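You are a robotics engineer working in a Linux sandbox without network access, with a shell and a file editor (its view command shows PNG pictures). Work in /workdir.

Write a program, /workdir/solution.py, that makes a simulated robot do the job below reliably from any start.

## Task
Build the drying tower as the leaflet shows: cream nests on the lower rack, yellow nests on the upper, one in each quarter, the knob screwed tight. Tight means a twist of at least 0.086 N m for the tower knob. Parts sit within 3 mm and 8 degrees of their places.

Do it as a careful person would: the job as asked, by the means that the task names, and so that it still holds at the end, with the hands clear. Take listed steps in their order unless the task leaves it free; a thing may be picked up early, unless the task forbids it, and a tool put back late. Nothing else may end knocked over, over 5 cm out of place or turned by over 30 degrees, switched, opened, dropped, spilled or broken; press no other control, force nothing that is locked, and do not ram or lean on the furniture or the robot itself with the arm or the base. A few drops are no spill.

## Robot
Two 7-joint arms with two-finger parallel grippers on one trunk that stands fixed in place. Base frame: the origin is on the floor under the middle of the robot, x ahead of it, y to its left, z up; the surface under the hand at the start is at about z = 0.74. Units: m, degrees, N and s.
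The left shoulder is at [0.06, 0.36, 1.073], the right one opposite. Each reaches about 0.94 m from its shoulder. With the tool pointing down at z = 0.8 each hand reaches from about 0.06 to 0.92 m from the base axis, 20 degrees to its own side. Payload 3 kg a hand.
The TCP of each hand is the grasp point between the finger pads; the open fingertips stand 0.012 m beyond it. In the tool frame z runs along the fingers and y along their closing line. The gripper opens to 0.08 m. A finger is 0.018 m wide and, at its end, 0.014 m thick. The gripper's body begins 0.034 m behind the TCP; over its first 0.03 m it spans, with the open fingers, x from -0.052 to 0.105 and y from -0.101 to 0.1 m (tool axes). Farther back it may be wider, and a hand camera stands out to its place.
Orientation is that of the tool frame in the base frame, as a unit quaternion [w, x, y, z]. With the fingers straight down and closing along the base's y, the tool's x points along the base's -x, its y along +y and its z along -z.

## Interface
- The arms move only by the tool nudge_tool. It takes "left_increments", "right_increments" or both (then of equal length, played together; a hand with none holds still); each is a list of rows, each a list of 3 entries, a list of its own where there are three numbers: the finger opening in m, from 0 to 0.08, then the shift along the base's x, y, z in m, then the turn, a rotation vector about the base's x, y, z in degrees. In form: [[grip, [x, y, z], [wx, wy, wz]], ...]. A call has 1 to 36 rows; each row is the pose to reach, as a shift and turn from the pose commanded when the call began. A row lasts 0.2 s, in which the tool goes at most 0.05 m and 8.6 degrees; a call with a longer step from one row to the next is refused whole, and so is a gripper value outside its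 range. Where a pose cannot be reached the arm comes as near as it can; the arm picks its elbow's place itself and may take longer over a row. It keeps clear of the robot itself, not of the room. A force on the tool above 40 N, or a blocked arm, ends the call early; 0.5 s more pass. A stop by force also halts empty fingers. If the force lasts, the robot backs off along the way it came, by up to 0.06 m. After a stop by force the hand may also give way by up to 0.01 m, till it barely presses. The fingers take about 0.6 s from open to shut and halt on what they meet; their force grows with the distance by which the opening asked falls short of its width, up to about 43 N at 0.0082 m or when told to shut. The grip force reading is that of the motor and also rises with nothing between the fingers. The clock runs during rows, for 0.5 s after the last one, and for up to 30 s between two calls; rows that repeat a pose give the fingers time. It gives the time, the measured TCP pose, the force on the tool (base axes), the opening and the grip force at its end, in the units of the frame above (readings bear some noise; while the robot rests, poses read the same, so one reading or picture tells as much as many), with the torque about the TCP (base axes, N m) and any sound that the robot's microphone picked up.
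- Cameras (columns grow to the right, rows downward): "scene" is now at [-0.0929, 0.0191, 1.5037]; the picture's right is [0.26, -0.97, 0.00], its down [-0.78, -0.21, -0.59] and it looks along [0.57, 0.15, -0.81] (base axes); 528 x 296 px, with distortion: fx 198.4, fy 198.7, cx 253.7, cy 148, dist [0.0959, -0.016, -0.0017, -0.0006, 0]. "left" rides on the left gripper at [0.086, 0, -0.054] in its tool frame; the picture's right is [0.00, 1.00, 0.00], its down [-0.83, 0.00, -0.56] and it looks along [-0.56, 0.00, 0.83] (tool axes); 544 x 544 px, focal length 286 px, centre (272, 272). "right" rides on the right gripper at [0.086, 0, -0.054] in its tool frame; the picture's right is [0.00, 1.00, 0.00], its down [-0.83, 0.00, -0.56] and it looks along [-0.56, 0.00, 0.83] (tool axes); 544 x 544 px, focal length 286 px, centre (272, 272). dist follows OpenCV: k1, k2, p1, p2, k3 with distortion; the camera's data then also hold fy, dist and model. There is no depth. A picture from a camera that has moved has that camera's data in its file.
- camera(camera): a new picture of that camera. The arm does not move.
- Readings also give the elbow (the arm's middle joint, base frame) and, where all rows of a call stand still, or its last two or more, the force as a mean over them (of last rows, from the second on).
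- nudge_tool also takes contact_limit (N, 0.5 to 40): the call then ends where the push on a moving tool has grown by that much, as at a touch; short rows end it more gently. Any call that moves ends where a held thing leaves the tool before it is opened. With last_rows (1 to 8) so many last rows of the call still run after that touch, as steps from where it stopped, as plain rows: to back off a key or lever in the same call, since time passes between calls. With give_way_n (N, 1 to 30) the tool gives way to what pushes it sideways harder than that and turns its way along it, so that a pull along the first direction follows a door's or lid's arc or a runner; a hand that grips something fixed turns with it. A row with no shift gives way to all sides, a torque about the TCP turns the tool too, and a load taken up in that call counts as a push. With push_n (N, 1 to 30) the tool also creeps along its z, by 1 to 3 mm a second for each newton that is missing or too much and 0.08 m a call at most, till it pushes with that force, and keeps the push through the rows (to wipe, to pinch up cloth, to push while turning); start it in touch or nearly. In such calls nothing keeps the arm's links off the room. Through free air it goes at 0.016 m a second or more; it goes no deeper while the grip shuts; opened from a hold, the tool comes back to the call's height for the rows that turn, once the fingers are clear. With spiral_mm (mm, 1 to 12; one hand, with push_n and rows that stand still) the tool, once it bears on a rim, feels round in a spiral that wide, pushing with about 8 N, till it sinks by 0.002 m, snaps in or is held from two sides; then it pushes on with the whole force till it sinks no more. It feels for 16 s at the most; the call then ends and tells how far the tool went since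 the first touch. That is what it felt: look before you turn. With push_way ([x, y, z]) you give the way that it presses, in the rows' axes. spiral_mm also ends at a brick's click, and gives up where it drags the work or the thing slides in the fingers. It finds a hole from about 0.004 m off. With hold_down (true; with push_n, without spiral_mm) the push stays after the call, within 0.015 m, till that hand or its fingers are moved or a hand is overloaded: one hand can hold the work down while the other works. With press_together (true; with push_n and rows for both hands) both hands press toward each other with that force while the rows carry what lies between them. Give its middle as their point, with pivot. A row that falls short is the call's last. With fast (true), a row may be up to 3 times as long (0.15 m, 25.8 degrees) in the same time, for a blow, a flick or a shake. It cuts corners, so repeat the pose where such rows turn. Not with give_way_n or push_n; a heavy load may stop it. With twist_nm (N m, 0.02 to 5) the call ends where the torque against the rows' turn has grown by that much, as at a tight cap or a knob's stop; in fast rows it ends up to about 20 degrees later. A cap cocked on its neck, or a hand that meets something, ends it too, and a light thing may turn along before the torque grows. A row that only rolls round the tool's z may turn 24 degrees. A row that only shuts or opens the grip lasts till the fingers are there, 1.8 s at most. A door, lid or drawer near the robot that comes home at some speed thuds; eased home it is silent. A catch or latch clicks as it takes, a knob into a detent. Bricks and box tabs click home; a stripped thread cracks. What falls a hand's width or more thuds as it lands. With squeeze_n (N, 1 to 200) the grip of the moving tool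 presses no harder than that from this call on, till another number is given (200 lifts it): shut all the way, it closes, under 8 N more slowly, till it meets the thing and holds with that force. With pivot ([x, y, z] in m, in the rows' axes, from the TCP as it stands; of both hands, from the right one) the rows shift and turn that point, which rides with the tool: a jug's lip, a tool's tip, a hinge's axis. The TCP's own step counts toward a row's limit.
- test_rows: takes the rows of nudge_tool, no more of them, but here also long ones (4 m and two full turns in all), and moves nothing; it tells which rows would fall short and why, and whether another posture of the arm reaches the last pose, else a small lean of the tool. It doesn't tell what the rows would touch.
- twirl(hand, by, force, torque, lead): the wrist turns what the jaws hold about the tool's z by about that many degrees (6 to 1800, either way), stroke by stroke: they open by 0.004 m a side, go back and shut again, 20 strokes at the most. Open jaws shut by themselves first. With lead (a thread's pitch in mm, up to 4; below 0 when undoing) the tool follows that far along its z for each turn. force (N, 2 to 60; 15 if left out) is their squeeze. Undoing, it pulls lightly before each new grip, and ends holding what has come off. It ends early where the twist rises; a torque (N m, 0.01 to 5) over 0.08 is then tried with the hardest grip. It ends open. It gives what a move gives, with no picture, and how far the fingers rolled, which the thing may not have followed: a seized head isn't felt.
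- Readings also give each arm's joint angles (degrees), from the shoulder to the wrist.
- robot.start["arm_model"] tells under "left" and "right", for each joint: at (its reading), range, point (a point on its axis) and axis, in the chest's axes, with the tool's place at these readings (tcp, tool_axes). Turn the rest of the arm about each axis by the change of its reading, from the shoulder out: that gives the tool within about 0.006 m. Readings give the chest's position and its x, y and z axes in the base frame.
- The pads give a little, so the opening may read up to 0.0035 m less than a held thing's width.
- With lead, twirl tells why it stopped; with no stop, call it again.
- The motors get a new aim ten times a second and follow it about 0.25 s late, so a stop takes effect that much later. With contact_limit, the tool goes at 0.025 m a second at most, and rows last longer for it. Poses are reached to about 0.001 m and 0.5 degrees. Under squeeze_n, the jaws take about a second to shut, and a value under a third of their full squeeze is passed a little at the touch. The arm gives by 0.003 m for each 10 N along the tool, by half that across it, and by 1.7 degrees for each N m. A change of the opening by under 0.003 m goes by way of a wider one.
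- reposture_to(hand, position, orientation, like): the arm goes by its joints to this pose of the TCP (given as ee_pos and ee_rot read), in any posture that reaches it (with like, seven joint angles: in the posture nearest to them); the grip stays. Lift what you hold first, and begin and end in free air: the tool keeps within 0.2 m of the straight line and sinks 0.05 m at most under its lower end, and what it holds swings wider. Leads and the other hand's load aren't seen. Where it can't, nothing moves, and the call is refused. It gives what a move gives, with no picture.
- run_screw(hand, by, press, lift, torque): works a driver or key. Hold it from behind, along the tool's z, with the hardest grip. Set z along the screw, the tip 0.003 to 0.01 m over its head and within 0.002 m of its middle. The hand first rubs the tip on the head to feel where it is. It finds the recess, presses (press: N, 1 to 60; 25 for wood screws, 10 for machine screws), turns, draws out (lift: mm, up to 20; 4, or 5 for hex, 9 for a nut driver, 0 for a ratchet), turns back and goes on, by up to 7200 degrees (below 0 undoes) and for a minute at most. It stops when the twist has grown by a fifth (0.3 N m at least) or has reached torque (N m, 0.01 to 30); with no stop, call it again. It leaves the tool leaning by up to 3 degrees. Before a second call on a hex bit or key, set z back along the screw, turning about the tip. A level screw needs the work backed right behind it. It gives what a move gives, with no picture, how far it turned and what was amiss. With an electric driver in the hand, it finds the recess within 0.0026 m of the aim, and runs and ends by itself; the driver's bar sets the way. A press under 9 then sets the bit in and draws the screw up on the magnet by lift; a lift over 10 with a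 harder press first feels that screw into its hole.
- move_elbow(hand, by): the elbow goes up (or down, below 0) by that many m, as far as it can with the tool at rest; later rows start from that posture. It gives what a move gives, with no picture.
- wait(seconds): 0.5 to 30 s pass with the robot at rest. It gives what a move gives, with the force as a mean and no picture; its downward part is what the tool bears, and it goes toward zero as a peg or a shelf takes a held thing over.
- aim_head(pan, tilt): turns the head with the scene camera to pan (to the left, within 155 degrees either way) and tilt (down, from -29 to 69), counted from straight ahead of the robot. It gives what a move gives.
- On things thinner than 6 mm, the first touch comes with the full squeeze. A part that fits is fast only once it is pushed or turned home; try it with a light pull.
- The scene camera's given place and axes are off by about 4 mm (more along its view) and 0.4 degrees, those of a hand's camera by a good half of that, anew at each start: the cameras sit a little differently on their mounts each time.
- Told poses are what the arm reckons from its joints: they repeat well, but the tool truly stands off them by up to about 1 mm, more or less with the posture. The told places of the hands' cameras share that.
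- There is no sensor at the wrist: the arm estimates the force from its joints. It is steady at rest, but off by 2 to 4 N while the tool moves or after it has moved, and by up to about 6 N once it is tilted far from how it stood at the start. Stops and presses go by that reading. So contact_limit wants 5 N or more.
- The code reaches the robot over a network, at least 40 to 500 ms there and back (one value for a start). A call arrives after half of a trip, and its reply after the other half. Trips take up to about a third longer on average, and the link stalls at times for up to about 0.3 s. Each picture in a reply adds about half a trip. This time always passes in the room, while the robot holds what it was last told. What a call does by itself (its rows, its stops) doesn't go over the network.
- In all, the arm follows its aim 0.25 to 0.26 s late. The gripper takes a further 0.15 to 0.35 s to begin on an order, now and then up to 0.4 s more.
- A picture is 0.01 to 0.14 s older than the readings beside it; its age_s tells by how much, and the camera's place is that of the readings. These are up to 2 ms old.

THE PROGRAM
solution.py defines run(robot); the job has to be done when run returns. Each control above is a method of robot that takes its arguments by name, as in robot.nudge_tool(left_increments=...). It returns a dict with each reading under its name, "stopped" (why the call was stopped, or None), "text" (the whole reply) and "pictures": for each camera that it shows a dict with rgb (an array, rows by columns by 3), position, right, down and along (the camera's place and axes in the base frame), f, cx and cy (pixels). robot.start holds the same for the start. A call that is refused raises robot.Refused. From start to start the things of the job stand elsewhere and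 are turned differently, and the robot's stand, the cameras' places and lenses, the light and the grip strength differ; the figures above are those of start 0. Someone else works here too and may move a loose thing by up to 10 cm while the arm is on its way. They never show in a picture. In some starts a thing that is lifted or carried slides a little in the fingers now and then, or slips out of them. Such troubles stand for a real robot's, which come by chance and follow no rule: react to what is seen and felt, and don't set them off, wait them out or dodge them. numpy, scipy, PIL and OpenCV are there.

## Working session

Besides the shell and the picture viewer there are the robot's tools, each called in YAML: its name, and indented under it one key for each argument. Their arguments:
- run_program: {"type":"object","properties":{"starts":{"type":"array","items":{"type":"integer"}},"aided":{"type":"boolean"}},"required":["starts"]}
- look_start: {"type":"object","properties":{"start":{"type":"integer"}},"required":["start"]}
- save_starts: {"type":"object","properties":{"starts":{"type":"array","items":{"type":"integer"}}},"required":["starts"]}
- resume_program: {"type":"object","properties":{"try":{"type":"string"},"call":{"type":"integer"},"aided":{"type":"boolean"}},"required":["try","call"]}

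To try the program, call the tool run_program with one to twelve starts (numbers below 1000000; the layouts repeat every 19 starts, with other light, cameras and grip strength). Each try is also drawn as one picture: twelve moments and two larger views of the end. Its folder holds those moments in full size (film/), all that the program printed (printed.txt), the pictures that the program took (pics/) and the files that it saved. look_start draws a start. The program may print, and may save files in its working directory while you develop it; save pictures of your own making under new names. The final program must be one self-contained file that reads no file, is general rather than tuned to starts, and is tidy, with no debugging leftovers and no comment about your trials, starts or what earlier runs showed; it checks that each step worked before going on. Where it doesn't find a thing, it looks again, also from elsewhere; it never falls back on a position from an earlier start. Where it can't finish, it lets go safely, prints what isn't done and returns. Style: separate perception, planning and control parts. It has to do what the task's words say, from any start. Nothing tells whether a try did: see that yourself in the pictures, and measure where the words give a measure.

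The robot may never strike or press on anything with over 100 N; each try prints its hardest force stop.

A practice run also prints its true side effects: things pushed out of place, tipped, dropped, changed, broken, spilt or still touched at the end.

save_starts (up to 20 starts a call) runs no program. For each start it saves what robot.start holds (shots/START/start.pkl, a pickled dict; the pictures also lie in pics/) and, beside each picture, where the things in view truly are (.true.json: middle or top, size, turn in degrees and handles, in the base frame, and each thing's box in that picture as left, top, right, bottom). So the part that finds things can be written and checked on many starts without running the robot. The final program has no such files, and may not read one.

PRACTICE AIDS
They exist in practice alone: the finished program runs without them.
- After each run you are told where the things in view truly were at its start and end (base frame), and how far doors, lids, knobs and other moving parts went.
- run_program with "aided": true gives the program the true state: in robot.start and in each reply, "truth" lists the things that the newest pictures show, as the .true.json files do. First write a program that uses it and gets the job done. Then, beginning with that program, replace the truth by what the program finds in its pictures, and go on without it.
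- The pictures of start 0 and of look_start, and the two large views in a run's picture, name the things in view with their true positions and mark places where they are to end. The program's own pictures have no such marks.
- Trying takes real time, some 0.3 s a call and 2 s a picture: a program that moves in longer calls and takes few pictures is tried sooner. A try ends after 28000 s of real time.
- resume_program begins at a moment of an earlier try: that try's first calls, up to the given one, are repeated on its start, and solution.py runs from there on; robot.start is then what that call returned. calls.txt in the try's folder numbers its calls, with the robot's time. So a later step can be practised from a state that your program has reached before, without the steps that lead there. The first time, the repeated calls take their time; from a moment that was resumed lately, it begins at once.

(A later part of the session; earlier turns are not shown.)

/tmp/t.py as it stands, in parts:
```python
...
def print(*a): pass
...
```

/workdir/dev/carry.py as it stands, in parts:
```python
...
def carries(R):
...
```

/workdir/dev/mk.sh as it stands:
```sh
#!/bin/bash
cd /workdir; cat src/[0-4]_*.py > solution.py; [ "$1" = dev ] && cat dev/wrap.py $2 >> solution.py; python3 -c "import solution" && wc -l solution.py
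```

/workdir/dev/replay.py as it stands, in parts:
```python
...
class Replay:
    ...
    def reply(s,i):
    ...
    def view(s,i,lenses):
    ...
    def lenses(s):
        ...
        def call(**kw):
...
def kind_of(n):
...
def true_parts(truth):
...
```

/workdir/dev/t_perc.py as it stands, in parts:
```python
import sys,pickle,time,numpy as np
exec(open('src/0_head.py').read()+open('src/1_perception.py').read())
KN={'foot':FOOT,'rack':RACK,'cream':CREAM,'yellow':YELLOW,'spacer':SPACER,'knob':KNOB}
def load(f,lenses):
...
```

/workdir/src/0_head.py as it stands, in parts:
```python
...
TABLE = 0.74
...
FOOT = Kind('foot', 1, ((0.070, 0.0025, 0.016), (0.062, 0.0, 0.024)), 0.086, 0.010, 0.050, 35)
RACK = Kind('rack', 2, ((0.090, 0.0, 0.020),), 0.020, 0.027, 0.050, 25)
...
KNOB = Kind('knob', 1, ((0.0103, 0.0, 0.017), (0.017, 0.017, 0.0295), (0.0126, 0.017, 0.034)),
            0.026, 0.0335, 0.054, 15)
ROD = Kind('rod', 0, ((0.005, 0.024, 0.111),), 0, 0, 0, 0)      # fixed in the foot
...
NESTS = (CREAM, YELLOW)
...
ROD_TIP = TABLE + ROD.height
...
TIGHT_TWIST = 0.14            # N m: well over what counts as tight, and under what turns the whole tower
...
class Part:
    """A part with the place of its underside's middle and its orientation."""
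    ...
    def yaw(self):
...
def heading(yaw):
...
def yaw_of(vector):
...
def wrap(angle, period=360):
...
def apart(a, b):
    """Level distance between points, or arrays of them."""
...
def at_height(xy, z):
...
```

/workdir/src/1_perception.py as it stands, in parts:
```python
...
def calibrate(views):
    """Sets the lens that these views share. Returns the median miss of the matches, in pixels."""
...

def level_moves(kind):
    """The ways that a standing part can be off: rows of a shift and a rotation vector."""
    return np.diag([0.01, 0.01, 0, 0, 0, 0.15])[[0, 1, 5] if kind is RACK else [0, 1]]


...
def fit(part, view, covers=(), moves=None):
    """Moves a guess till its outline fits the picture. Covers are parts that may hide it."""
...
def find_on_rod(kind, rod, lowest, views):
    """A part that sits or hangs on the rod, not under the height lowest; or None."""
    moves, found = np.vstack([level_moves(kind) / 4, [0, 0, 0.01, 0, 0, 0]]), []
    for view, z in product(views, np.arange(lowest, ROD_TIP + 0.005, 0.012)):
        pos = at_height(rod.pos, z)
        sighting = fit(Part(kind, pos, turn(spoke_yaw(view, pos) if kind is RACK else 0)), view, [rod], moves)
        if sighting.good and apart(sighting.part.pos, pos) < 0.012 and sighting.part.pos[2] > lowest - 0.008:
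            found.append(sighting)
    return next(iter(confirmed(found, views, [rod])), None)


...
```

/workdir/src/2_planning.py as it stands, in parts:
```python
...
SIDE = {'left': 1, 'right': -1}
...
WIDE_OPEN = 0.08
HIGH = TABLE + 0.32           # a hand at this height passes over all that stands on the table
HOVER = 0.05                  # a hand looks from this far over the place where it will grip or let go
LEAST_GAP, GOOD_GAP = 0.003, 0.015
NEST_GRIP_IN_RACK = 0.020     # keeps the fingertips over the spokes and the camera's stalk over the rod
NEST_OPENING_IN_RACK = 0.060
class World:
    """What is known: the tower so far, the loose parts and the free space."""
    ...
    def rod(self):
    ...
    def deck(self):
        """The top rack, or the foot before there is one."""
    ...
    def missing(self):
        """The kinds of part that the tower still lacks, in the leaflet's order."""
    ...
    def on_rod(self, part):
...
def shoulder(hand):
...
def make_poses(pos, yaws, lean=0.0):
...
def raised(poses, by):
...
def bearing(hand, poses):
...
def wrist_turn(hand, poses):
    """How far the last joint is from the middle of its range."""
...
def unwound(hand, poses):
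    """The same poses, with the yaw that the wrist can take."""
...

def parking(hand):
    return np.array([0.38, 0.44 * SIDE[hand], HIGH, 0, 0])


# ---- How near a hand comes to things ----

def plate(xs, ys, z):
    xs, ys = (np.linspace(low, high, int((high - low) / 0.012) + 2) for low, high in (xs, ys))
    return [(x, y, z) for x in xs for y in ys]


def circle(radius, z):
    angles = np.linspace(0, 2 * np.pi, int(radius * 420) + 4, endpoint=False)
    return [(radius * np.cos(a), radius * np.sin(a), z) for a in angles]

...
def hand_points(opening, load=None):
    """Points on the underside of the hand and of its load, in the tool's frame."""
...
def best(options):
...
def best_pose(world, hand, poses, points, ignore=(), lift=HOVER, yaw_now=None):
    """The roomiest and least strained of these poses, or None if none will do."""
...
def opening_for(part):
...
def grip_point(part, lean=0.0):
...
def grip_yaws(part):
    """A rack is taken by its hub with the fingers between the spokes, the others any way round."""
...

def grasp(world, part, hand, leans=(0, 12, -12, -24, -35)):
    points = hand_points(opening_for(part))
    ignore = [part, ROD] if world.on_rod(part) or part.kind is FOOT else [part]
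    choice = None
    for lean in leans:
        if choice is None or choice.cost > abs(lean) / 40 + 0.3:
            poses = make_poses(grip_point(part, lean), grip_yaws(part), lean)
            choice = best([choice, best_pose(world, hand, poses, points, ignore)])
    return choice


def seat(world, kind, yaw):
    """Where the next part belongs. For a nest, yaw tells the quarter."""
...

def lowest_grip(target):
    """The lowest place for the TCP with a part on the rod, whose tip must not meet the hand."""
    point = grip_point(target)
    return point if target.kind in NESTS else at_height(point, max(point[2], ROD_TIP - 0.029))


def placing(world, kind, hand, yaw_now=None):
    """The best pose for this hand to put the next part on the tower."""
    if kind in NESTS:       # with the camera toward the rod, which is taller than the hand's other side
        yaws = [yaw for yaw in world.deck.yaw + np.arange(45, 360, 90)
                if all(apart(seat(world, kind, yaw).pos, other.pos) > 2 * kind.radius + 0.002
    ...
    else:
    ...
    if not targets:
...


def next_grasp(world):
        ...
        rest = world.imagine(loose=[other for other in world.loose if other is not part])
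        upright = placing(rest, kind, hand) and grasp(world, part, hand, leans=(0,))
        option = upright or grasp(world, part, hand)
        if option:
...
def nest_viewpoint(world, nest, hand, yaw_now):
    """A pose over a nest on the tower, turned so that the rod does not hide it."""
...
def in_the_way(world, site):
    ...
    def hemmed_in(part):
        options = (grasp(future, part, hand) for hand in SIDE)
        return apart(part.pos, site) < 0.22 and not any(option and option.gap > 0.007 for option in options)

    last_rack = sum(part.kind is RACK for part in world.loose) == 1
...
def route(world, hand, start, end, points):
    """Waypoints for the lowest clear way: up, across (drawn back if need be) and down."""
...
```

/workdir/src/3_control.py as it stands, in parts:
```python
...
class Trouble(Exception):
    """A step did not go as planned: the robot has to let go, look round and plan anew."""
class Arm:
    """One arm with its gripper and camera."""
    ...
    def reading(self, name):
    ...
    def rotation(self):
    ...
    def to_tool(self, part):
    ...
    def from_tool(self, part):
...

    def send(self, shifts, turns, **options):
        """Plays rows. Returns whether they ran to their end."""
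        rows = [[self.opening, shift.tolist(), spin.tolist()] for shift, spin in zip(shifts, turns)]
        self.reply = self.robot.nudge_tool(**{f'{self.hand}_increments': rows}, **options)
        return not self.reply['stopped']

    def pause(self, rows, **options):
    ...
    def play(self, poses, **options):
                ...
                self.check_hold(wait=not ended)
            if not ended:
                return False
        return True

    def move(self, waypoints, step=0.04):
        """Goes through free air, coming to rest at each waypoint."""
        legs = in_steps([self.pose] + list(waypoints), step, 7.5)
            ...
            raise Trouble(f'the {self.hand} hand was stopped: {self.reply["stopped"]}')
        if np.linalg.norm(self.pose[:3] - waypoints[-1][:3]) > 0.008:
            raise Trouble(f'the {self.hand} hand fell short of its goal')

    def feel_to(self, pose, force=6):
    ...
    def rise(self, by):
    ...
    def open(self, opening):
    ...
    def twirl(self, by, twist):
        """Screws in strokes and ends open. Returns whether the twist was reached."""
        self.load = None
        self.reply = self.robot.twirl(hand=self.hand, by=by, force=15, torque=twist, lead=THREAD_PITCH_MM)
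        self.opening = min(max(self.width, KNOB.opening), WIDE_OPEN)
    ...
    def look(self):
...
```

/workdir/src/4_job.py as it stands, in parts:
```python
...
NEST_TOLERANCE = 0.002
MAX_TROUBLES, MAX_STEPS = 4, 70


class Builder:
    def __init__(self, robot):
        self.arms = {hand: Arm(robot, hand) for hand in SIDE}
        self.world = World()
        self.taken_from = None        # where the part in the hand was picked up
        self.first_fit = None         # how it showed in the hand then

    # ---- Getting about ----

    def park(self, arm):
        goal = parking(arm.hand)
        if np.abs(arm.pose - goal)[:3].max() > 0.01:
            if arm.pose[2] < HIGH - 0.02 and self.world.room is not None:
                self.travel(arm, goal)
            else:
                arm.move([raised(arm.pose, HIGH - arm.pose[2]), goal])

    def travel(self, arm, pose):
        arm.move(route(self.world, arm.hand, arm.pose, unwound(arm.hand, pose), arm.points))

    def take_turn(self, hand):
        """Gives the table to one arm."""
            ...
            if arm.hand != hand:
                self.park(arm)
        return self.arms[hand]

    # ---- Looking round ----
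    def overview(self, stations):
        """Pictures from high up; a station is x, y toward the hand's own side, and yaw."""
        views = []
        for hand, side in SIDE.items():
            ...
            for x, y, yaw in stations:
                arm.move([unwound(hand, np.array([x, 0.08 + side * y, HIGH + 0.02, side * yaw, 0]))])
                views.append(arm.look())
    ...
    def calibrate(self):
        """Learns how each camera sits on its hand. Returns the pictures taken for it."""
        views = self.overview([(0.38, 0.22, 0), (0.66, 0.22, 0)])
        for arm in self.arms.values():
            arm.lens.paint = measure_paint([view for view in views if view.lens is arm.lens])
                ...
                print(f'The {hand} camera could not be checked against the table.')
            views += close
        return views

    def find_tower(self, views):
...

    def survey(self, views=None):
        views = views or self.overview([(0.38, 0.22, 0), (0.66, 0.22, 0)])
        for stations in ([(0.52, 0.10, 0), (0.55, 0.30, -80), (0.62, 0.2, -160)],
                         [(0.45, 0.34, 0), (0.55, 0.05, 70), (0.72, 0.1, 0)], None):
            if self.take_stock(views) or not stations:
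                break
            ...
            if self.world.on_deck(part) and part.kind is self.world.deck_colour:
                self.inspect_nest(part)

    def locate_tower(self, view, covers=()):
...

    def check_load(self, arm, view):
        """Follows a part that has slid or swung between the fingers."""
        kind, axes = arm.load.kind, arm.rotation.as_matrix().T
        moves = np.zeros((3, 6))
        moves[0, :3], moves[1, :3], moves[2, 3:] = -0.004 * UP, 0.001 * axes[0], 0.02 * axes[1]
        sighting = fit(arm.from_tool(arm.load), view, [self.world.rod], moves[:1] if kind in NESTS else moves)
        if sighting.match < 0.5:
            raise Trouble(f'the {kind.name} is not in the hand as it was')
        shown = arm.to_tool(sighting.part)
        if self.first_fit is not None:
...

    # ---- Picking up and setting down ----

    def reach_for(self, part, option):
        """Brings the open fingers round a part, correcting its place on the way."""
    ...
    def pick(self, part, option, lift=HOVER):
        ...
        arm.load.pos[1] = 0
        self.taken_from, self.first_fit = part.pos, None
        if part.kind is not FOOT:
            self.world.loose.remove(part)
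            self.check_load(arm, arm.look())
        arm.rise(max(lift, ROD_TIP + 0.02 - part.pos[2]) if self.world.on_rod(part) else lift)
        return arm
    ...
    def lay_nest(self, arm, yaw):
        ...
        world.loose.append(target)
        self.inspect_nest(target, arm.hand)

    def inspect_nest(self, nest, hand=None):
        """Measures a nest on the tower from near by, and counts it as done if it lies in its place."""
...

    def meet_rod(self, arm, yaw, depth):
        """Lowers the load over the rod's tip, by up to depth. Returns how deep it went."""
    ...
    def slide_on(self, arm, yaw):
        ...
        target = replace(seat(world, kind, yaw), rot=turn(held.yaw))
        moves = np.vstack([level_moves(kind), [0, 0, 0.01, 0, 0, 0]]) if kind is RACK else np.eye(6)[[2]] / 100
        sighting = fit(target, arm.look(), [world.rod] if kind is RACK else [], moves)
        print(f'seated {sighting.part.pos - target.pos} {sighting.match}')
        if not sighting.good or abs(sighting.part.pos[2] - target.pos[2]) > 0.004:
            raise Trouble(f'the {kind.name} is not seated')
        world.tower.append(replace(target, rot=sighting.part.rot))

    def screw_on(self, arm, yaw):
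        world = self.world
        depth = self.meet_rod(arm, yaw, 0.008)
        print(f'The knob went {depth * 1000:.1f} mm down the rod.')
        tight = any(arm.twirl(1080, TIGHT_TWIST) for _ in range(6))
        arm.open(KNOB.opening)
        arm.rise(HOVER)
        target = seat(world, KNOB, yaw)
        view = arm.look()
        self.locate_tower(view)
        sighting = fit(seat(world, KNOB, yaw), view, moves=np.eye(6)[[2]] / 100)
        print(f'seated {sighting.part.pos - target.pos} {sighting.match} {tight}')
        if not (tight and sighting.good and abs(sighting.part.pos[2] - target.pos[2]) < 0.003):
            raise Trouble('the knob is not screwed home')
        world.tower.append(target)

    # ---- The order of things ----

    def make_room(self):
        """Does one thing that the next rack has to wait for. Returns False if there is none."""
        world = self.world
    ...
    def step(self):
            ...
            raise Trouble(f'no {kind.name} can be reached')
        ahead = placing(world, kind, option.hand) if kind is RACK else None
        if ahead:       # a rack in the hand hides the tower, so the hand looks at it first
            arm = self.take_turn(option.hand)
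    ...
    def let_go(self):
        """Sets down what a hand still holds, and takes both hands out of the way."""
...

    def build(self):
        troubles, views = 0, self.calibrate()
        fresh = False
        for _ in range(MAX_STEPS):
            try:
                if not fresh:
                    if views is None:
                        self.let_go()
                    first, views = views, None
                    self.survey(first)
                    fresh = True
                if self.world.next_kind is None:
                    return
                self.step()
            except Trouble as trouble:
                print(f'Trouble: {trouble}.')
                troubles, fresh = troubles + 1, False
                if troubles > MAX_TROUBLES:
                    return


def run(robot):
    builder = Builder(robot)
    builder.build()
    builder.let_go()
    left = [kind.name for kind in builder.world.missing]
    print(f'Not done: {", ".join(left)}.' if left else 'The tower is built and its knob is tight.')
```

```bash
cd /workdir && cat runs/010_start10/log.txt | cut -c1-330 | tail -32; cat runs/010_start1/log.txt | cut -c1-300 | tail -30; cat dev/t_plan.py; cat dev/t_nest.py
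```

```text
[280 534s] Bringing a yellow nest nearer.
[282 536s]    in hand yellow nest [-0.1  0.  -0.3] 0.0 m0.88
[298 562s]    in hand yellow nest [ 0.   0.  -0.2] 0.0 m0.91
[305 572s] The yellow nest lies 2.6 mm from its place.
[319 603s]    in hand yellow nest [ 0.  -0.   1.5] 0.0 m0.97
[327 615s] The yellow nest lies 0.9 mm from its place.
[327 615s] Trouble: no knob can be reached.
[379 707s] stock [('kno', 0.475, 0.149, 0.74), ('yel', 0.63, 0.168, 0.822), ('yel', 0.63, 0.094, 0.822), ('yel', 0.556, 0.168, 0.822), ('yel', 0.555, 0.093, 0.822)]
[382 730s] The yellow nest lies 1.0 mm from its place.
[386 741s] The yellow nest lies 0.8 mm from its place.
[388 746s] The yellow nest lies 1.2 mm from its place.
[390 750s] The yellow nest lies 1.5 mm from its place.
[390 750s] Trouble: no knob can be reached.
[443 846s] stock [('kno', 0.475, 0.149, 0.74), ('yel', 0.63, 0.168, 0.822), ('yel', 0.629, 0.094, 0.822), ('yel', 0.556, 0.168, 0.822), ('yel', 0.556, 0.093, 0.822)]
[446 866s] The yellow nest lies 1.1 mm from its place.
[450 878s] The yellow nest lies 0.9 mm from its place.
[452 883s] The yellow nest lies 0.9 mm from its place.
[454 888s] The yellow nest lies 1.8 mm from its place.
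[454 888s] Trouble: no knob can be reached.
[507 983s] stock [('kno', 0.475, 0.149, 0.74), ('yel', 0.63, 0.168, 0.822), ('yel', 0.629, 0.093, 0.822), ('yel', 0.556, 0.168, 0.822), ('yel', 0.555, 0.093, 0.822)]
[510 1004s] The yellow nest lies 1.0 mm from its place.
[514 1016s] The yellow nest lies 0.4 mm from its place.
[516 1021s] The yellow nest lies 1.0 mm from its place.
[518 1026s] The yellow nest lies 1.8 mm from its place.
[518 1026s] Trouble: no knob can be reached.
[571 1120s] stock [('kno', 0.475, 0.149, 0.74), ('yel', 0.63, 0.168, 0.822), ('yel', 0.629, 0.094, 0.822), ('yel', 0.556, 0.169, 0.822), ('yel', 0.555, 0.093, 0.822)]
[574 1140s] The yellow nest lies 1.2 mm from its place.
[578 1152s] The yellow nest lies 0.5 mm from its place.
[580 1157s] The yellow nest lies 0.6 mm from its place.
[582 1161s] The yellow nest lies 1.8 mm from its place.
[582 1161s] Trouble: no knob can be reached.
[584 1170s] Not done: knob.
  File "solution.py", line 1470, in build
    self.step()
    ~~~~~~~~~^^
  File "solution.py", line 1434, in step
    arm = self.pick(part, option)
  File "solution.py", line 1261, in pick
    arm = self.reach_for(part, option)
  File "solution.py", line 1242, in reach_for
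    self.travel(arm, raised(pose, HOVER))
    ~~~~~~~~~~~^^^^^^^^^^^^^^^^^^^^^^^^^^
  File "solution.py", line 1119, in travel
    arm.move(route(self.world, arm.hand, arm.pose, unwound(arm.hand, pose), arm.points))
    ~~~~~~~~^^^^^^^^^^^^^^^^^^^^^^^^^^^^^^^^^^^^^^^^^^^^^^^^^^^^^^^^^^^^^^^^^^^^^^^^^^^^
  File "solution.py", line 1040, in move
    if not self.play(np.concatenate([np.vstack([leg, leg[-1], leg[-1]]) for leg in legs])):
           ~~~~~~~~~^^^^^^^^^^^^^^^^^^^^^^^^^^^^^^^^^^^^^^^^^^^^^^^^^^^^^^^^^^^^^^^^^^^^^^
  File "solution.py", line 1030, in play
    ended = self.send(batch[:, :3] - self.pose[:3], turns, **options)
  File "solution.py", line 1020, in send
    self.reply = self.robot.nudge_tool(**{f'{self.hand}_increments': rows}, **options)
                 ~~~~~~~~~~~~~~~~~~~~~^^^^^^^^^^^^^^^^^^^^^^^^^^^^^^^^^^^^^^^^^^^^^^^^
  File "solution.py", line 1500, in call
    r = getattr(s._r, name)(**kw); s._keep(name, kw, r); return r
           ~~~~~~~~~~~~^^
Refused: row 1 steps farther than a row can; nothing moved

exec(open('dev/t_perc.py').read().split("if __name__")[0]); exec(open('src/2_planning.py').read())
cal=pickle.load(open('dev/cal007.pkl','rb'))
for s in cal:
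    L={h:Lens(*cal[s][h]) for h in cal[s]}
    V=[load(f'runs/007_start{s}/s{h}{k}.pkl',L) for h in 'LR' for k in (0,1,3,5)]
    w=World(); P=find_loose(V,{k:k.count for k in KINDS},[]); w.tower=[p for p in P if p.kind is FOOT]; w.loose=[p for p in P if p.kind is not FOOT]; w.room=Room(V,w.parts)
    t=time.time(); site=choose_site(w); B=in_the_way(w,site)
    print(s,w.deck.xy.round(3),site.round(3),[(p.kind.name,p.xy.round(2)) for p in B],'%.1fs'%(time.time()-t),[calibration_pose(w.room,h).round(2) for h in SIDE])
    for p in w.loose:
        o=best(grasp(w,p,h) for h in SIDE)
        if not o or o.gap<.012 or o.pose[4]: print('   ',p.kind.name,p.xy.round(3),o and (o.hand,o.pose[3:].round(),round(o.gap,3)))
"""Measured against true offset of each inspected nest (radial, tangential), in mm."""
import sys,re
exec(open('dev/replay.py').read())
np.set_printoptions(legacy='1.25',suppress=True)
rows=[]
for f in sys.argv[1:]:
    R=Replay('runs/'+f); L=R.lenses()
    for m in re.finditer(r'\[(\d+) \d+s\] The (\w+) nest lies',open(f'runs/{f}/log.txt').read()):
        c=int(m[1]); v=R.view(c,L); T=true_parts(v.truth); kind=CREAM if m[2]=='cream' else YELLOW
        deck=max((t for t in T if t.kind is RACK),key=lambda t:t.pos[2]); n=min((t for t in T if t.kind is kind),key=lambda t:np.linalg.norm(t.pos-v.tcp))
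        d=fit(deck,v,[Part(ROD,at_height(deck.pos,TABLE))]).part; rod=Part(ROD,at_height(d.pos,TABLE))
        s=fit(Part(kind,at_height(n.pos+d.pos-deck.pos,deck.pos[2]+RACK_FLOOR)),v,[rod])
        def off(p,dk):
            a=yaw_of(p.xy-dk.xy); a=a+wrap(dk.yaw+45-a,90); return turn(-a).apply(at_height(p.xy-dk.xy-NEST_CIRCLE*heading(a),0))[:2]*1000
        t,me=off(n,deck),off(s.part,d)
        cam=turn(-yaw_of(n.pos-v.origin)).apply(at_height((s.part.xy-d.xy)-(n.xy-deck.xy),0))[:2]*1000
        rows.append(np.r_[t,me,cam,kind is CREAM])
rows=np.array(rows); print(len(rows))
print('true  mean',rows[:,:2].mean(0).round(2),'sd',rows[:,:2].std(0).round(2),'max',np.linalg.norm(rows[:,:2],axis=1).max().round(2))
e=rows[:,2:4]-rows[:,:2]; print('error mean',e.mean(0).round(2),'sd',e.std(0).round(2),'max',np.linalg.norm(e,axis=1).max().round(2))
for k in (0,1): r=rows[rows[:,6]==k]; print('cream' if k else 'yellow','along view, across',r[:,4:6].mean(0).round(2),r[:,4:6].std(0).round(2))
print(np.sort(np.linalg.norm(rows[:,:2],axis=1))[-10:].round(1))
```

```bash
cd /workdir && cat > dev/t_load.py <<'E'
"""Height-only fit of held parts against the truth."""
import sys
exec(open('/workdir/dev/carry.py').read().split("if __name__")[0])
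np.set_printoptions(legacy='1.25',suppress=True)
rows={}
for f in sys.argv[1:]:
    R=Replay('runs/'+f); L=R.lenses()
    for h,i,c in carries(R):
        c=[x for x in c if x[1] is not None]
        if len(c)<2: continue
        kind=kind_of(c[0][1]['name'])
        if kind is FOOT: continue
        out=[]; load=None
        for x in c[:2]:
            v=R.view(x[0],L); A=Arm(R,h); A.reply=v.reading
            t=true_parts([x[1]])[0]
            if load is None:
                # as the program has it: fitted on the table from the hover picture
                k=sorted(j for j in R.pic if j<i)[-2]; p=fit(t,R.view(k,L)).part
                p.pos[2]=t.pos[2]; load=A.to_tool(p); load.pos[1]=0; true0=A.to_tool(t).pos
            g=A.from_tool(load); foot=[q for q in true_parts(v.truth) if q.kind is FOOT]
            s=fit(g,v,[Part(ROD,at_height(q.pos,TABLE)) for q in foot],np.eye(6)[[2]]*0.004)
            out+=[(s.part.pos[2]-g.pos[2])*1000,s.match]
        slide=-(A.rotation.apply(A.to_tool(t).pos-true0))[2]*-1000
        rows.setdefault(kind.name,[]).append([slide,*out])
for k,r in rows.items():
    r=np.array(r); print(k,len(r)); 
    print('  abs err',(r[:,3]-r[:,0]).round(1)); print('  dif err',(r[:,3]-r[:,1]-r[:,0]).round(1)); print('  slide',r[:,0].round(1)); print('  m1',r[:,2].round(2)); print('  m2',r[:,4].round(2))
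E
python3 dev/t_load.py 010_start0 010_start10 010_start8 010_start14 010_start15 010_start1 009_start0 009_start5 009_start10
```

```text
cream nest 59
  abs err [-1.  -0.5 -0.2  0.5  0.2 -0.1 -0.3  0.6  0.6  0.2  0.2  0.  -0.8  0.1
 -1.2  1.1  0.8  0.2 -0.6  0.   0.6  0.3  0.7  0.2  0.8 -0.6  0.3 -0.4
  0.6 -0.7 -0.8  0.4  0.3  0.6  0.9  0.4  1.   0.2  0.4 -0.1  0.6  0.6
  0.2  0.   0.5 -0.2  0.  -0.4 -0.1 -0.6 -0.1 -0.5 -0.6 -0.5 -0.5 -0.4
 -0.1 -0.1 -0.8]
  dif err [-3.2  0.4  0.4  0.2  0.7  0.   0.2  0.4  0.6  0.5  0.2  0.3 -0.7  0.5
 -1.2  1.4  0.6 -0.3 -0.3 -0.5  0.2  0.6 -2.2 -0.   0.9 -2.4  0.6 -0.1
  0.9 -1.  -0.4  0.5  0.4  0.5  0.5  0.6  0.9  0.4  0.3  0.4  1.   0.6
  0.7  0.1  0.3 -0.3  0.6  0.4  0.2  0.6  0.5 -0.2 -0.7 -0.2 -0.3 -0.4
  0.2  0.1 -0.5]
  slide [ 0.1  0.4 -0.1 -0.  -0.3 -0.1 -0.9  0.4 -0.5 -0.4 -0.  -0.3 -0.9  0.3
 -0.8 -0.5 -1.4  0.  -5.9  0.  -7.1 -0.5 -0.3  0.4 -0.3  0.3 -0.5 -0.1
 -0.6 -0.1 -0.3  0.2  0.3  0.1 -0.   0.4 -0.7 -0.2  0.1  0.2 -0.2  0.
  0.5  0.1 -0.1  0.4  0.3 -3.  -0.5 -0.1 -0.5  0.2 -0.2  0.1  0.  -0.
  0.1 -0.3  0.6]
  m1 [0.4  0.83 0.94 0.69 0.94 0.85 0.88 0.98 0.99 0.95 0.86 0.83 0.91 0.95
 0.86 0.98 0.96 0.96 0.89 0.74 0.97 0.87 0.49 0.93 0.93 0.54 0.83 0.92
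 0.69 0.72 0.91 0.89 0.96 0.96 0.94 0.92 0.95 0.93 0.96 0.94 0.91 0.92
 0.91 0.93 0.93 0.84 0.89 0.8  0.81 0.84 0.87 0.83 0.85 0.83 0.85 0.83
 0.82 0.81 0.81]
  m2 [0.87 0.92 0.91 0.87 0.99 0.92 0.87 0.88 0.98 0.94 0.92 0.9  0.97 0.7
 0.87 0.73 0.98 0.99 0.93 0.96 0.99 0.78 0.82 0.95 0.9  0.87 0.92 0.9
 0.88 0.89 0.9  0.83 0.88 0.89 0.78 0.82 0.84 0.8  0.85 0.89 0.89 0.88
 0.85 0.9  0.86 0.92 0.79 0.7  0.79 0.79 0.79 0.8  0.8  0.77 0.77 0.78
 0.77 0.81 0.79]
rack 13
  abs err [ 1.1  0.2  0.6  0.6  0.3  0.7 -0.5  0.2  0.4  0.3  1.2 -0.5  0.2]
  dif err [-0.4  0.6  0.2  0.3 -0.6  0.4 -0.1  0.2  0.  -0.2 -0.2 -0.3  0.3]
  slide [ 0.1 -0.7 -0.3 -0.3  0.4 -0.2 -0.  -0.2  0.  -3.4  0.2 -0.1 -4. ]
  m1 [0.96 0.94 0.99 0.97 0.97 0.95 0.99 0.96 0.99 0.99 0.97 0.95 0.99]
  m2 [0.95 0.97 0.99 0.99 0.94 0.94 0.96 0.99 0.95 0.97 0.92 0.97 0.99]
spacer 7
  abs err [-0.5  0.1 -0.8 -1.7  0.1 -0.1 -0.8]
  dif err [-0.8  0.2 -0.8  0.2  0.8 -0.4 -0.7]
  slide [ 0.8 -0.2  0.3  0.2 -0.3  0.4  0.9]
  m1 [0.89 0.99 0.95 0.9  0.84 0.88 0.84]
  m2 [0.98 0.97 0.94 0.9  0.9  0.88 0.91]
yellow nest 23
  abs err [-1.3 -0.9 -1.  -1.  -1.8  1.8 -1.4 -0.2 -0.3  0.7 -0.7 -0.7  0.3 -1.8
 -1.1  0.5 -1.1  0.  -0.8 -0.8 -0.7 -0.6  1.4]
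  dif err [ 0.  -0.   0.2 -0.3 -1.7  2.3 -1.  -0.1  0.2  0.5 -0.1 -1.6  0.7 -1.
 -0.4  0.5 -1.   0.   0.  -2.5 -0.8 -0.3  1.9]
  slide [ 0.5 -0.2  0.4  0.3 -0.1 -0.4 -3.   0.5 -0.3 -0.2  0.3  0.2 -0.6  0.4
  0.2 -0.1  0.  -1.9  0.3  0.5  0.4  0.1 -0.3]
  m1 [0.94 0.93 0.93 0.98 0.88 0.96 0.94 0.99 0.95 0.9  0.95 0.87 1.   0.93
 0.95 0.95 0.96 0.99 0.94 0.89 0.93 0.93 0.96]
  m2 [0.88 0.93 0.84 0.9  0.82 0.77 0.87 0.99 0.87 0.88 0.91 0.97 0.99 0.92
 0.89 0.92 0.97 0.99 0.89 0.98 0.99 0.98 0.77]
knob 1
  abs err [0.]
  dif err [-0.9]
  slide [1.4]
  m1 [1.]
  m2 [0.81]
```

```bash
cd /workdir && cp -r src /tmp/src_010 && python3 - <<'E'
import re
def sub(path, old, new, count=1):
    s=open(path).read(); assert s.count(old)>=1, (path, old); open(path,'w').write(s.replace(old,new,count))
P,C,J='src/2_planning.py','src/3_control.py','src/4_job.py'

# planning
sub(P,'''def parking(hand):
    return np.array([0.38, 0.44 * SIDE[hand], HIGH, 0, 0])
''','''def parking(hand):
    return np.array([0.38, 0.44 * SIDE[hand], HIGH, 0, 0])


def staging(hand, pose):
    """A high, upright pose on the arm's way out to a pose, with the wrist already turned for it."""
    return np.r_[shoulder(hand)[:2] + 0.5 * heading(bearing(hand, pose)), HIGH, pose[3], 0]


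def easy_joints(hand, pose):
    """Roughly the joint angles for a pose with the elbow up."""
    out = bearing(hand, pose)
    return np.array([-SIDE[hand] * out, 0, 0, 130, 0, 55, SIDE[hand] * (pose[3] - out)])
''')
sub(P,'''def grasp(world, part, hand, leans=(0, 12, -12, -24, -35)):
    points = hand_points(opening_for(part))
    ignore = [part, ROD] if world.on_rod(part) or part.kind is FOOT else [part]
    choice = None
    for lean in leans:
        if choice is None or choice.cost > abs(lean) / 40 + 0.3:
            poses = make_poses(grip_point(part, lean), grip_yaws(part), lean)
            choice = best([choice, best_pose(world, hand, poses, points, ignore)])
    return choice
''','''def lowest_grip(part):
    """The lowest place for the TCP with a part on the rod, whose tip must not meet the hand."""
    point = grip_point(part)
    return point if part.kind in NESTS else at_height(point, max(point[2], ROD_TIP - 0.029))


def grasp(world, part, hand, leans=(0, 12, -12, -24, -35), near_yaw=None):
    points = hand_points(opening_for(part))
    if world.on_rod(part):
        return best_pose(world, hand, make_poses(lowest_grip(part), grip_yaws(part)), points, [part, ROD])
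    ignore, choice = [part, ROD] if part.kind is FOOT else [part], None
    for lean in leans:
        if choice is None or choice.cost > abs(lean) / 40 + 0.3:
            poses = make_poses(grip_point(part, lean), grip_yaws(part), lean)
            choice = best([choice, best_pose(world, hand, poses, points, ignore, near_yaw=near_yaw)])
    return choice
''')
sub(P,'''def lowest_grip(target):
    """The lowest place for the TCP with a part on the rod, whose tip must not meet the hand."""
    point = grip_point(target)
    return point if target.kind in NESTS else at_height(point, max(point[2], ROD_TIP - 0.029))


''','')
s=open(P).read().replace('yaw_now','near_yaw'); open(P,'w').write(s)
sub(P,'''        upright = placing(rest, kind, hand) and grasp(world, part, hand, leans=(0,))
''','''        place = placing(rest, kind, hand)
        upright = place and grasp(world, part, hand, leans=(0,), near_yaw=place.pose[3])
''')
sub(P,'''def nest_viewpoint(world, nest, hand, near_yaw):
    """A pose over a nest on the tower, turned so that the rod does not hide it."""
    yaws = yaw_of(nest.xy - world.deck.xy) + np.array([-40, 40])
    poses = make_poses(at_height(nest.pos, max(nest.pos[2] + 0.07, ROD_TIP - 0.012)), yaws)
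    return best_pose(world, hand, poses, hand_points(NEST_OPENING_IN_RACK), lift=0, near_yaw=near_yaw)
''','''def nest_viewpoints(world, nest, hand, near_yaw):
    """Poses over a nest on the tower, turned to either side so that the rod does not hide it; best first."""
    over, options = at_height(nest.pos, max(nest.pos[2] + 0.07, ROD_TIP - 0.012)), []
    for swing in (-40, 40):
        poses = make_poses(over, [yaw_of(nest.xy - world.deck.xy) + swing])
        options.append(best_pose(world, hand, poses, hand_points(NEST_OPENING_IN_RACK), lift=0, near_yaw=near_yaw))
    return sorted(filter(None, options), key=lambda option: option.cost)
''')
sub(P,'''        options = (grasp(future, part, hand) for hand in SIDE)
        return apart(part.pos, site) < 0.22 and not any(option and option.gap > 0.007 for option in options)
''','''        options = (grasp(future, part, hand, leans=(lean,)) for lean, hand in product((0, 12, -12, -24), SIDE))
        return apart(part.pos, site) < 0.22 and not any(option and option.gap > SAFE_GAP for option in options)
''')
sub(P,"LEAST_GAP, GOOD_GAP = 0.003, 0.015","LEAST_GAP, SAFE_GAP, GOOD_GAP = 0.003, 0.011, 0.015")
sub(P,"        if up:\n","        if up and up.gap > SAFE_GAP:\n")

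# control
sub(C,'''    def send(self, shifts, turns, **options):
        """Plays rows. Returns whether they ran to their end."""
        rows = [[self.opening, shift.tolist(), spin.tolist()] for shift, spin in zip(shifts, turns)]
        self.reply = self.robot.nudge_tool(**{f'{self.hand}_increments': rows}, **options)
        return not self.reply['stopped']
''','''    def call(self, control, **arguments):
        try:
            self.reply = control(**arguments)
        except self.robot.Refused as refusal:
            raise Trouble(f'the {self.hand} arm refused: {str(refusal).strip()}') from None

    def send(self, shifts, turns, **options):
        """Plays rows. Returns whether they ran to their end."""
        rows = [[self.opening, shift.tolist(), spin.tolist()] for shift, spin in zip(shifts, turns)]
        self.call(self.robot.nudge_tool, **{f'{self.hand}_increments': rows}, **options)
        return not self.reply['stopped']
''')
sub(C,'''            if not ended:
                return False
        return True
''','''            if not ended:
                return False
            if np.linalg.norm(self.pose[:3] - batch[-1, :3]) > 0.008 or np.abs(self.pose - batch[-1])[3:].max() > 4:
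                raise Trouble(f'the {self.hand} hand fell short of its goal')
        return True
''')
sub(C,'''        if np.linalg.norm(self.pose[:3] - waypoints[-1][:3]) > 0.008:
            raise Trouble(f'the {self.hand} hand fell short of its goal')
''','''
    def twisted_for(self, pose):
        """Whether the elbow is, or on the way to this pose would get, too far from straight up."""
        joints = self.reading('joint angles')
        drift = np.abs(joints - easy_joints(self.hand, self.pose))[[0, 2]].max()
        return drift + abs(wrist_turn(self.hand, pose) - wrist_turn(self.hand, self.pose)) / 4 > 42

    def reposture(self, pose):
        """Goes to a pose in free air by the joints, and has the elbow up there."""
        self.call(self.robot.reposture_to, hand=self.hand, position=pose[:3].tolist(),
                  orientation=np.roll(orientation(pose).as_quat(), 1).tolist(),
                  like=easy_joints(self.hand, pose).tolist())
''')
sub(C,"self.reply = self.robot.twirl(hand=self.hand, by=by,","self.call(self.robot.twirl, hand=self.hand, by=by,")

# job
sub(J,'''        self.first_fit = None         # how it showed in the hand then
''','')
sub(J,'''    def park(self, arm):
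        goal = parking(arm.hand)
        if np.abs(arm.pose - goal)[:3].max() > 0.01:
            if arm.pose[2] < HIGH - 0.02 and self.world.room is not None:
                self.travel(arm, goal)
            else:
                arm.move([raised(arm.pose, HIGH - arm.pose[2]), goal])

    def travel(self, arm, pose):
        arm.move(route(self.world, arm.hand, arm.pose, unwound(arm.hand, pose), arm.points))
''','''    def follow_route(self, arm, pose):
        if self.world.room is None:
            arm.move([raised(arm.pose, max(HIGH - arm.pose[2], 0)), pose])
        else:
            arm.move(route(self.world, arm.hand, arm.pose, pose, arm.points))

    def travel(self, arm, pose):
        """Goes to a pose by a clear way. An empty arm that would twist up is straightened high over the table."""
        pose = unwound(arm.hand, pose)
        if arm.load is None and arm.twisted_for(pose):
            self.follow_route(arm, staging(arm.hand, arm.pose))
            arm.reposture(staging(arm.hand, pose))
        self.follow_route(arm, pose)

    def park(self, arm):
        goal = parking(arm.hand)
        if np.abs(arm.pose - goal)[:3].max() > 0.01:
            self.travel(arm, goal)
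''')
sub(J,"arm.move([unwound(hand, np.array([x, 0.08 + side * y, HIGH + 0.02, side * yaw, 0]))])","self.travel(arm, np.array([x, 0.08 + side * y, HIGH + 0.02, side * yaw, 0]))")
sub(J,'''            self.park(arm)
            arm.open(WIDE_OPEN)
''','''            arm.opening = WIDE_OPEN
''')
s=open(J).read(); a=s.index('    def check_load('); b=s.index('    # ---- Picking up')
s=s[:a]+'''    def check_load(self, arm, view):
        """Follows a part that has slid down between the fingers."""
        held = arm.from_tool(arm.load)
        sighting = fit(held, view, [self.world.rod], 0.4 * UP_AND_DOWN)
        print(f'   in hand {held.kind.name} {(sighting.part.pos - held.pos)[2] * 1000:.1f} m{sighting.match:.2f}')
        if sighting.match > 0.6 and abs(sighting.part.pos[2] - held.pos[2]) > 0.002:
            arm.load = arm.to_tool(sighting.part)

'''+s[b:]; open(J,'w').write(s)
sub(J,'''        self.taken_from, self.first_fit = part.pos, None
        if part.kind is not FOOT:
            self.world.loose.remove(part)
            self.check_load(arm, arm.look())
''','''        self.taken_from = part.pos
        if part.kind is not FOOT:
            self.world.loose.remove(part)
''')
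s=open(J).read(); a=s.index('    def inspect_nest('); b=s.index('    def meet_rod')
s=s[:a]+'''    def inspect_nest(self, nest, hands):
        """Measures a nest on the tower from near by, and counts it as done if it lies in its place."""
        world, errors = self.world, []
        choices = [nest_viewpoints(world, nest, hand, self.arms[hand].pose[3]) for hand in hands]
        if not any(choices):
            raise Trouble(f'the {nest.kind.name} cannot be seen from near by')
        for option in min(filter(None, choices), key=lambda options: options[0].cost - len(options)):
            arm = self.take_turn(option.hand)
            self.travel(arm, option.pose)
            view = arm.look()
            self.locate_tower(view)
            sighting = fit(nest, view, [world.rod])
            if not sighting.good:
                raise Trouble(f'the {nest.kind.name} does not lie flat in its quarter')
            place = seat(world, nest.kind, yaw_of(nest.xy - world.deck.xy)).pos
            errors.append(sighting.part.pos - place)
            nest.pos = place + np.mean(errors, axis=0)
            print(f'The {nest.kind.name} lies {apart(nest.pos, place) * 1000:.1f} mm from its place.')
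            if apart(nest.pos, place) < NEST_TOLERANCE / 2:
                break
        if apart(nest.pos, place) < NEST_TOLERANCE:
            world.loose.remove(nest)
            world.tower.append(nest)

'''+s[b:]; open(J,'w').write(s)
sub(J,"self.inspect_nest(target, arm.hand)","self.inspect_nest(target, [arm.hand])")
sub(J,'''                self.inspect_nest(part)
''','''                self.inspect_nest(part, SIDE)
            elif part.kind is not KNOB and is_seated(self.world, part):
                self.world.loose.remove(part)
                self.world.tower.append(replace(seat(self.world, part.kind, 0), rot=part.rot))
''')
sub(P,'''def placing(world''','''def is_seated(world, part):
    """Whether a part is the next one for the rod, and sits on it as it should."""
    if part.kind is not world.next_kind or not world.on_rod(part):
        return False
    in_line = part.kind is not RACK or world.deck.kind is FOOT or abs(wrap(part.yaw - world.deck.yaw, 90)) < 4
    return in_line and abs(part.pos[2] - world.stack_top) < 0.004


def placing(world''')
sub('src/1_perception.py','''def level_moves(kind):''','''UP_AND_DOWN = np.array([[0, 0, 0.01, 0, 0, 0]])


def level_moves(kind):''')
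sub('src/1_perception.py',"np.vstack([level_moves(kind) / 4, [0, 0, 0.01, 0, 0, 0]])","np.vstack([level_moves(kind) / 4, UP_AND_DOWN])")
sub(J,"moves = np.vstack([level_moves(kind), [0, 0, 0.01, 0, 0, 0]]) if kind is RACK else np.eye(6)[[2]] / 100","moves = np.vstack([level_moves(kind), UP_AND_DOWN]) if kind is RACK else UP_AND_DOWN")
sub(J,'''        if not sighting.good or abs(sighting.part.pos[2] - target.pos[2]) > 0.004:
            raise Trouble(f'the {kind.name} is not seated')''','''        if sighting.match < 0.6 or not is_seated(world, sighting.part):
            raise Trouble(f'the {kind.name} is not seated')''')
s=open(J).read(); a=s.index('    def screw_on('); b=s.index('    # ---- The order of things')
s=s[:a]+'''    def screw_on(self, arm, yaw):
        depth = self.meet_rod(arm, yaw, 0.008)
        print(f'The knob went {depth * 1000:.1f} mm down the rod.')
        self.tighten(arm)

    def tighten(self, arm):
        """Screws home the knob, which is on the rod and between the fingers."""
        world = self.world
        tight = any(arm.twirl(1080, TIGHT_TWIST) for _ in range(6))
        arm.open(KNOB.opening)
        arm.rise(HOVER)
        view = arm.look()
        self.locate_tower(view)
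        sighting = fit(seat(world, KNOB, 0), view, moves=UP_AND_DOWN)
        print(f'seated {sighting.part.pos[2] - world.stack_top} {sighting.match} {tight}')
        if not (tight and sighting.good and is_seated(world, sighting.part)):
            raise Trouble('the knob is not screwed home')
        world.tower.append(sighting.part)

'''+s[b:]; open(J,'w').write(s)
sub(J,'''        ahead = placing(world, kind, option.hand) if kind is RACK else None
''','''        if kind is KNOB and world.on_rod(part):
            world.loose.remove(part)
            return self.tighten(self.reach_for(part, option))
        ahead = placing(world, kind, option.hand) if kind is RACK else None
''')
sub(J,'''    builder.build()
    builder.let_go()
''','''    builder.build()
    builder.finish()
''')
s=open(J).read(); a=s.index('    def build(self)'); b=s.index('def run(robot)')
s=s[:a]+'''    def build(self):
        troubles, views, in_doubt = 0, None, True
        for _ in range(MAX_STEPS):
            try:
                if not self.calibrated:
                    self.survey(self.calibrate())
                elif in_doubt:
                    self.let_go()
                    self.survey(self.overview(OVERVIEWS[0]))
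                in_doubt = False
                if self.world.next_kind is None:
                    return
                self.step()
            except Trouble as trouble:
                print(f'Trouble: {trouble}.')
                troubles, in_doubt = troubles + 1, True
                if troubles > MAX_TROUBLES:
                    return

    def finish(self):
        for _ in range(3):
            try:
                return self.let_go()
            except Trouble as trouble:
                print(f'Trouble: {trouble}.')


'''+s[b:]; open(J,'w').write(s)
sub(J,"troubles, views, in_doubt = 0, None, True","troubles, in_doubt = 0, True")
sub(J,"        self.world = World()\n","        self.world = World()\n        self.calibrated = False\n")
sub(J,"            views += close\n","            views += close\n        self.calibrated = True\n")
sub(J,"views = self.overview([(0.38, 0.22, 0), (0.66, 0.22, 0)])\n        for arm","views = self.overview(OVERVIEWS[0])\n        for arm")
sub(J,'''    def survey(self, views=None):
        views = views or self.overview([(0.38, 0.22, 0), (0.66, 0.22, 0)])
        for stations in ([(0.52, 0.10, 0), (0.55, 0.30, -80), (0.62, 0.2, -160)],
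                         [(0.45, 0.34, 0), (0.55, 0.05, 70), (0.72, 0.1, 0)], None):
''','''    def survey(self, views):
        """Takes stock from these pictures, and from more if something is missing."""
        for stations in (*OVERVIEWS[1:], None):
''')
sub(J,'''MAX_TROUBLES, MAX_STEPS = 4, 70
''','''MAX_TROUBLES, MAX_STEPS = 4, 70

# Rounds of places to look from, each as x, y toward the hand's own side, and yaw.
OVERVIEWS = (((0.38, 0.22, 0), (0.66, 0.22, 0)),
             ((0.52, 0.10, 0), (0.55, 0.30, -80), (0.62, 0.20, -160)),
             ((0.45, 0.34, 0), (0.55, 0.05, 70), (0.72, 0.10, 0)))
''')
sub(J,'''        """Pictures from high up; a station is x, y toward the hand's own side, and yaw."""
''','''        """Pictures from high up, by both hands."""
''')
E
dev/mk.sh dev; grep -n "near_yaw\|yaw_now" src/*.py | head -30; python3 - <<'E'
exec(open('/workdir/dev/replay.py').read())
R=Replay('/workdir/runs/010_start0')
for h in SIDE:
    A=Arm(R,h); print(A.pose.round(2),A.reading('joint angles'),easy_joints(h,A.pose).round(), staging(h,A.pose).round(2))
for s in range(19):
    st=pickle.load(open(f'/workdir/shots/{s}/start.pkl','rb')); R.start=st
    print(s,[ (Arm(R,h).pose.round(2).tolist(),Arm(R,h).twisted_for(np.array([.38,.08+.22*SIDE[h],1.08,0,0]))) for h in SIDE])
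E
```

```text
1574 solution.py
src/2_planning.py:222:def best_pose(world, hand, poses, points, ignore=(), lift=HOVER, near_yaw=None):
src/2_planning.py:229:    swing = wrist_turn(hand, poses) if near_yaw is None else poses[:, 3] - near_yaw
src/2_planning.py:264:def grasp(world, part, hand, leans=(0, 12, -12, -24, -35), near_yaw=None):
src/2_planning.py:272:            choice = best([choice, best_pose(world, hand, poses, points, ignore, near_yaw=near_yaw)])
src/2_planning.py:293:def placing(world, kind, hand, near_yaw=None):
src/2_planning.py:306:    return best_pose(world, hand, poses, hand_points(opening_for(targets[0])), ignore, near_yaw=near_yaw)
src/2_planning.py:315:        upright = place and grasp(world, part, hand, leans=(0,), near_yaw=place.pose[3])
src/2_planning.py:323:def nest_viewpoints(world, nest, hand, near_yaw):
src/2_planning.py:328:        options.append(best_pose(world, hand, poses, hand_points(NEST_OPENING_IN_RACK), lift=0, near_yaw=near_yaw))
[ 0.44  0.27  1.07 -0.23 -0.46] [  5.6 -27.8   6.7 146.8   3.5  61.3   9.7] [ 13.   0.   0. 130.   0.  55.  13.] [ 0.55  0.25  1.06 -0.23  0.  ]
[ 0.64 -0.27  1.01  0.    0.  ] [  5.3  10.3   3.6 114.4  -0.8  55.3   9.3] [  9.   0.   0. 130.   0.  55.   9.] [ 0.55 -0.28  1.06  0.    0.  ]
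0 [([0.44, 0.27, 1.07, -0.23, -0.46], np.False_), ([0.64, -0.27, 1.01, 0.0, 0.0], np.False_)]
1 [([0.41, 0.34, 1.02, -0.11, 0.0], np.False_), ([0.61, -0.14, 1.02, -0.11, -0.0], np.False_)]
2 [([0.5, 0.22, 1.03, -0.0, 0.11], np.False_), ([0.5, -0.3, 1.06, -0.0, 0.0], np.False_)]
3 [([0.51, 0.23, 1.04, 0.0, 0.0], np.False_), ([0.51, -0.23, 1.05, -0.11, 0.0], np.False_)]
4 [([0.54, 0.41, 1.03, 0.0, 0.0], np.False_), ([0.65, -0.12, 1.02, -0.0, 0.11], np.False_)]
5 [([0.57, 0.32, 0.99, 0.0, 0.0], np.False_), ([0.66, -0.21, 1.03, 0.0, 0.0], np.False_)]
6 [([0.54, 0.18, 1.01, 0.0, 0.0], np.False_), ([0.62, -0.23, 1.05, -0.0, 0.0], np.False_)]
7 [([0.5, 0.13, 1.05, 0.11, 0.0], np.False_), ([0.5, -0.37, 1.01, 0.0, 0.0], np.False_)]
8 [([0.6, 0.12, 1.08, -0.0, 0.0], np.False_), ([0.59, -0.3, 1.01, 0.0, 0.0], np.False_)]
9 [([0.49, 0.22, 1.01, -0.0, 0.0], np.False_), ([0.51, -0.23, 1.06, 0.11, 0.0], np.False_)]
10 [([0.41, 0.36, 1.0, -0.0, 0.0], np.False_), ([0.6, -0.1, 1.07, 0.0, 0.0], np.False_)]
11 [([0.57, 0.23, 0.99, -0.34, -0.0], np.False_), ([0.51, -0.18, 1.02, 0.11, 0.0], np.False_)]
12 [([0.48, 0.19, 1.06, 0.0, 0.0], np.False_), ([0.5, -0.19, 1.08, 0.11, 0.11], np.False_)]
13 [([0.53, 0.19, 0.99, 0.0, -0.0], np.False_), ([0.47, -0.24, 1.09, 0.0, 0.0], np.False_)]
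14 [([0.44, 0.31, 1.08, -0.11, 0.0], np.False_), ([0.48, -0.06, 1.03, -0.11, 0.0], np.False_)]
15 [([0.58, 0.25, 1.02, 0.0, 0.0], np.False_), ([0.62, -0.19, 1.02, -0.0, 0.0], np.False_)]
16 [([0.66, 0.13, 0.99, -0.0, 0.0], np.False_), ([0.45, -0.3, 1.03, 0.0, 0.0], np.False_)]
17 [([0.56, 0.33, 1.06, 0.11, 0.0], np.False_), ([0.65, -0.26, 1.05, -0.0, 0.0], np.False_)]
18 [([0.58, 0.35, 1.05, 0.0, 0.11], np.False_), ([0.67, -0.19, 1.0, -0.0, 0.0], np.False_)]
```

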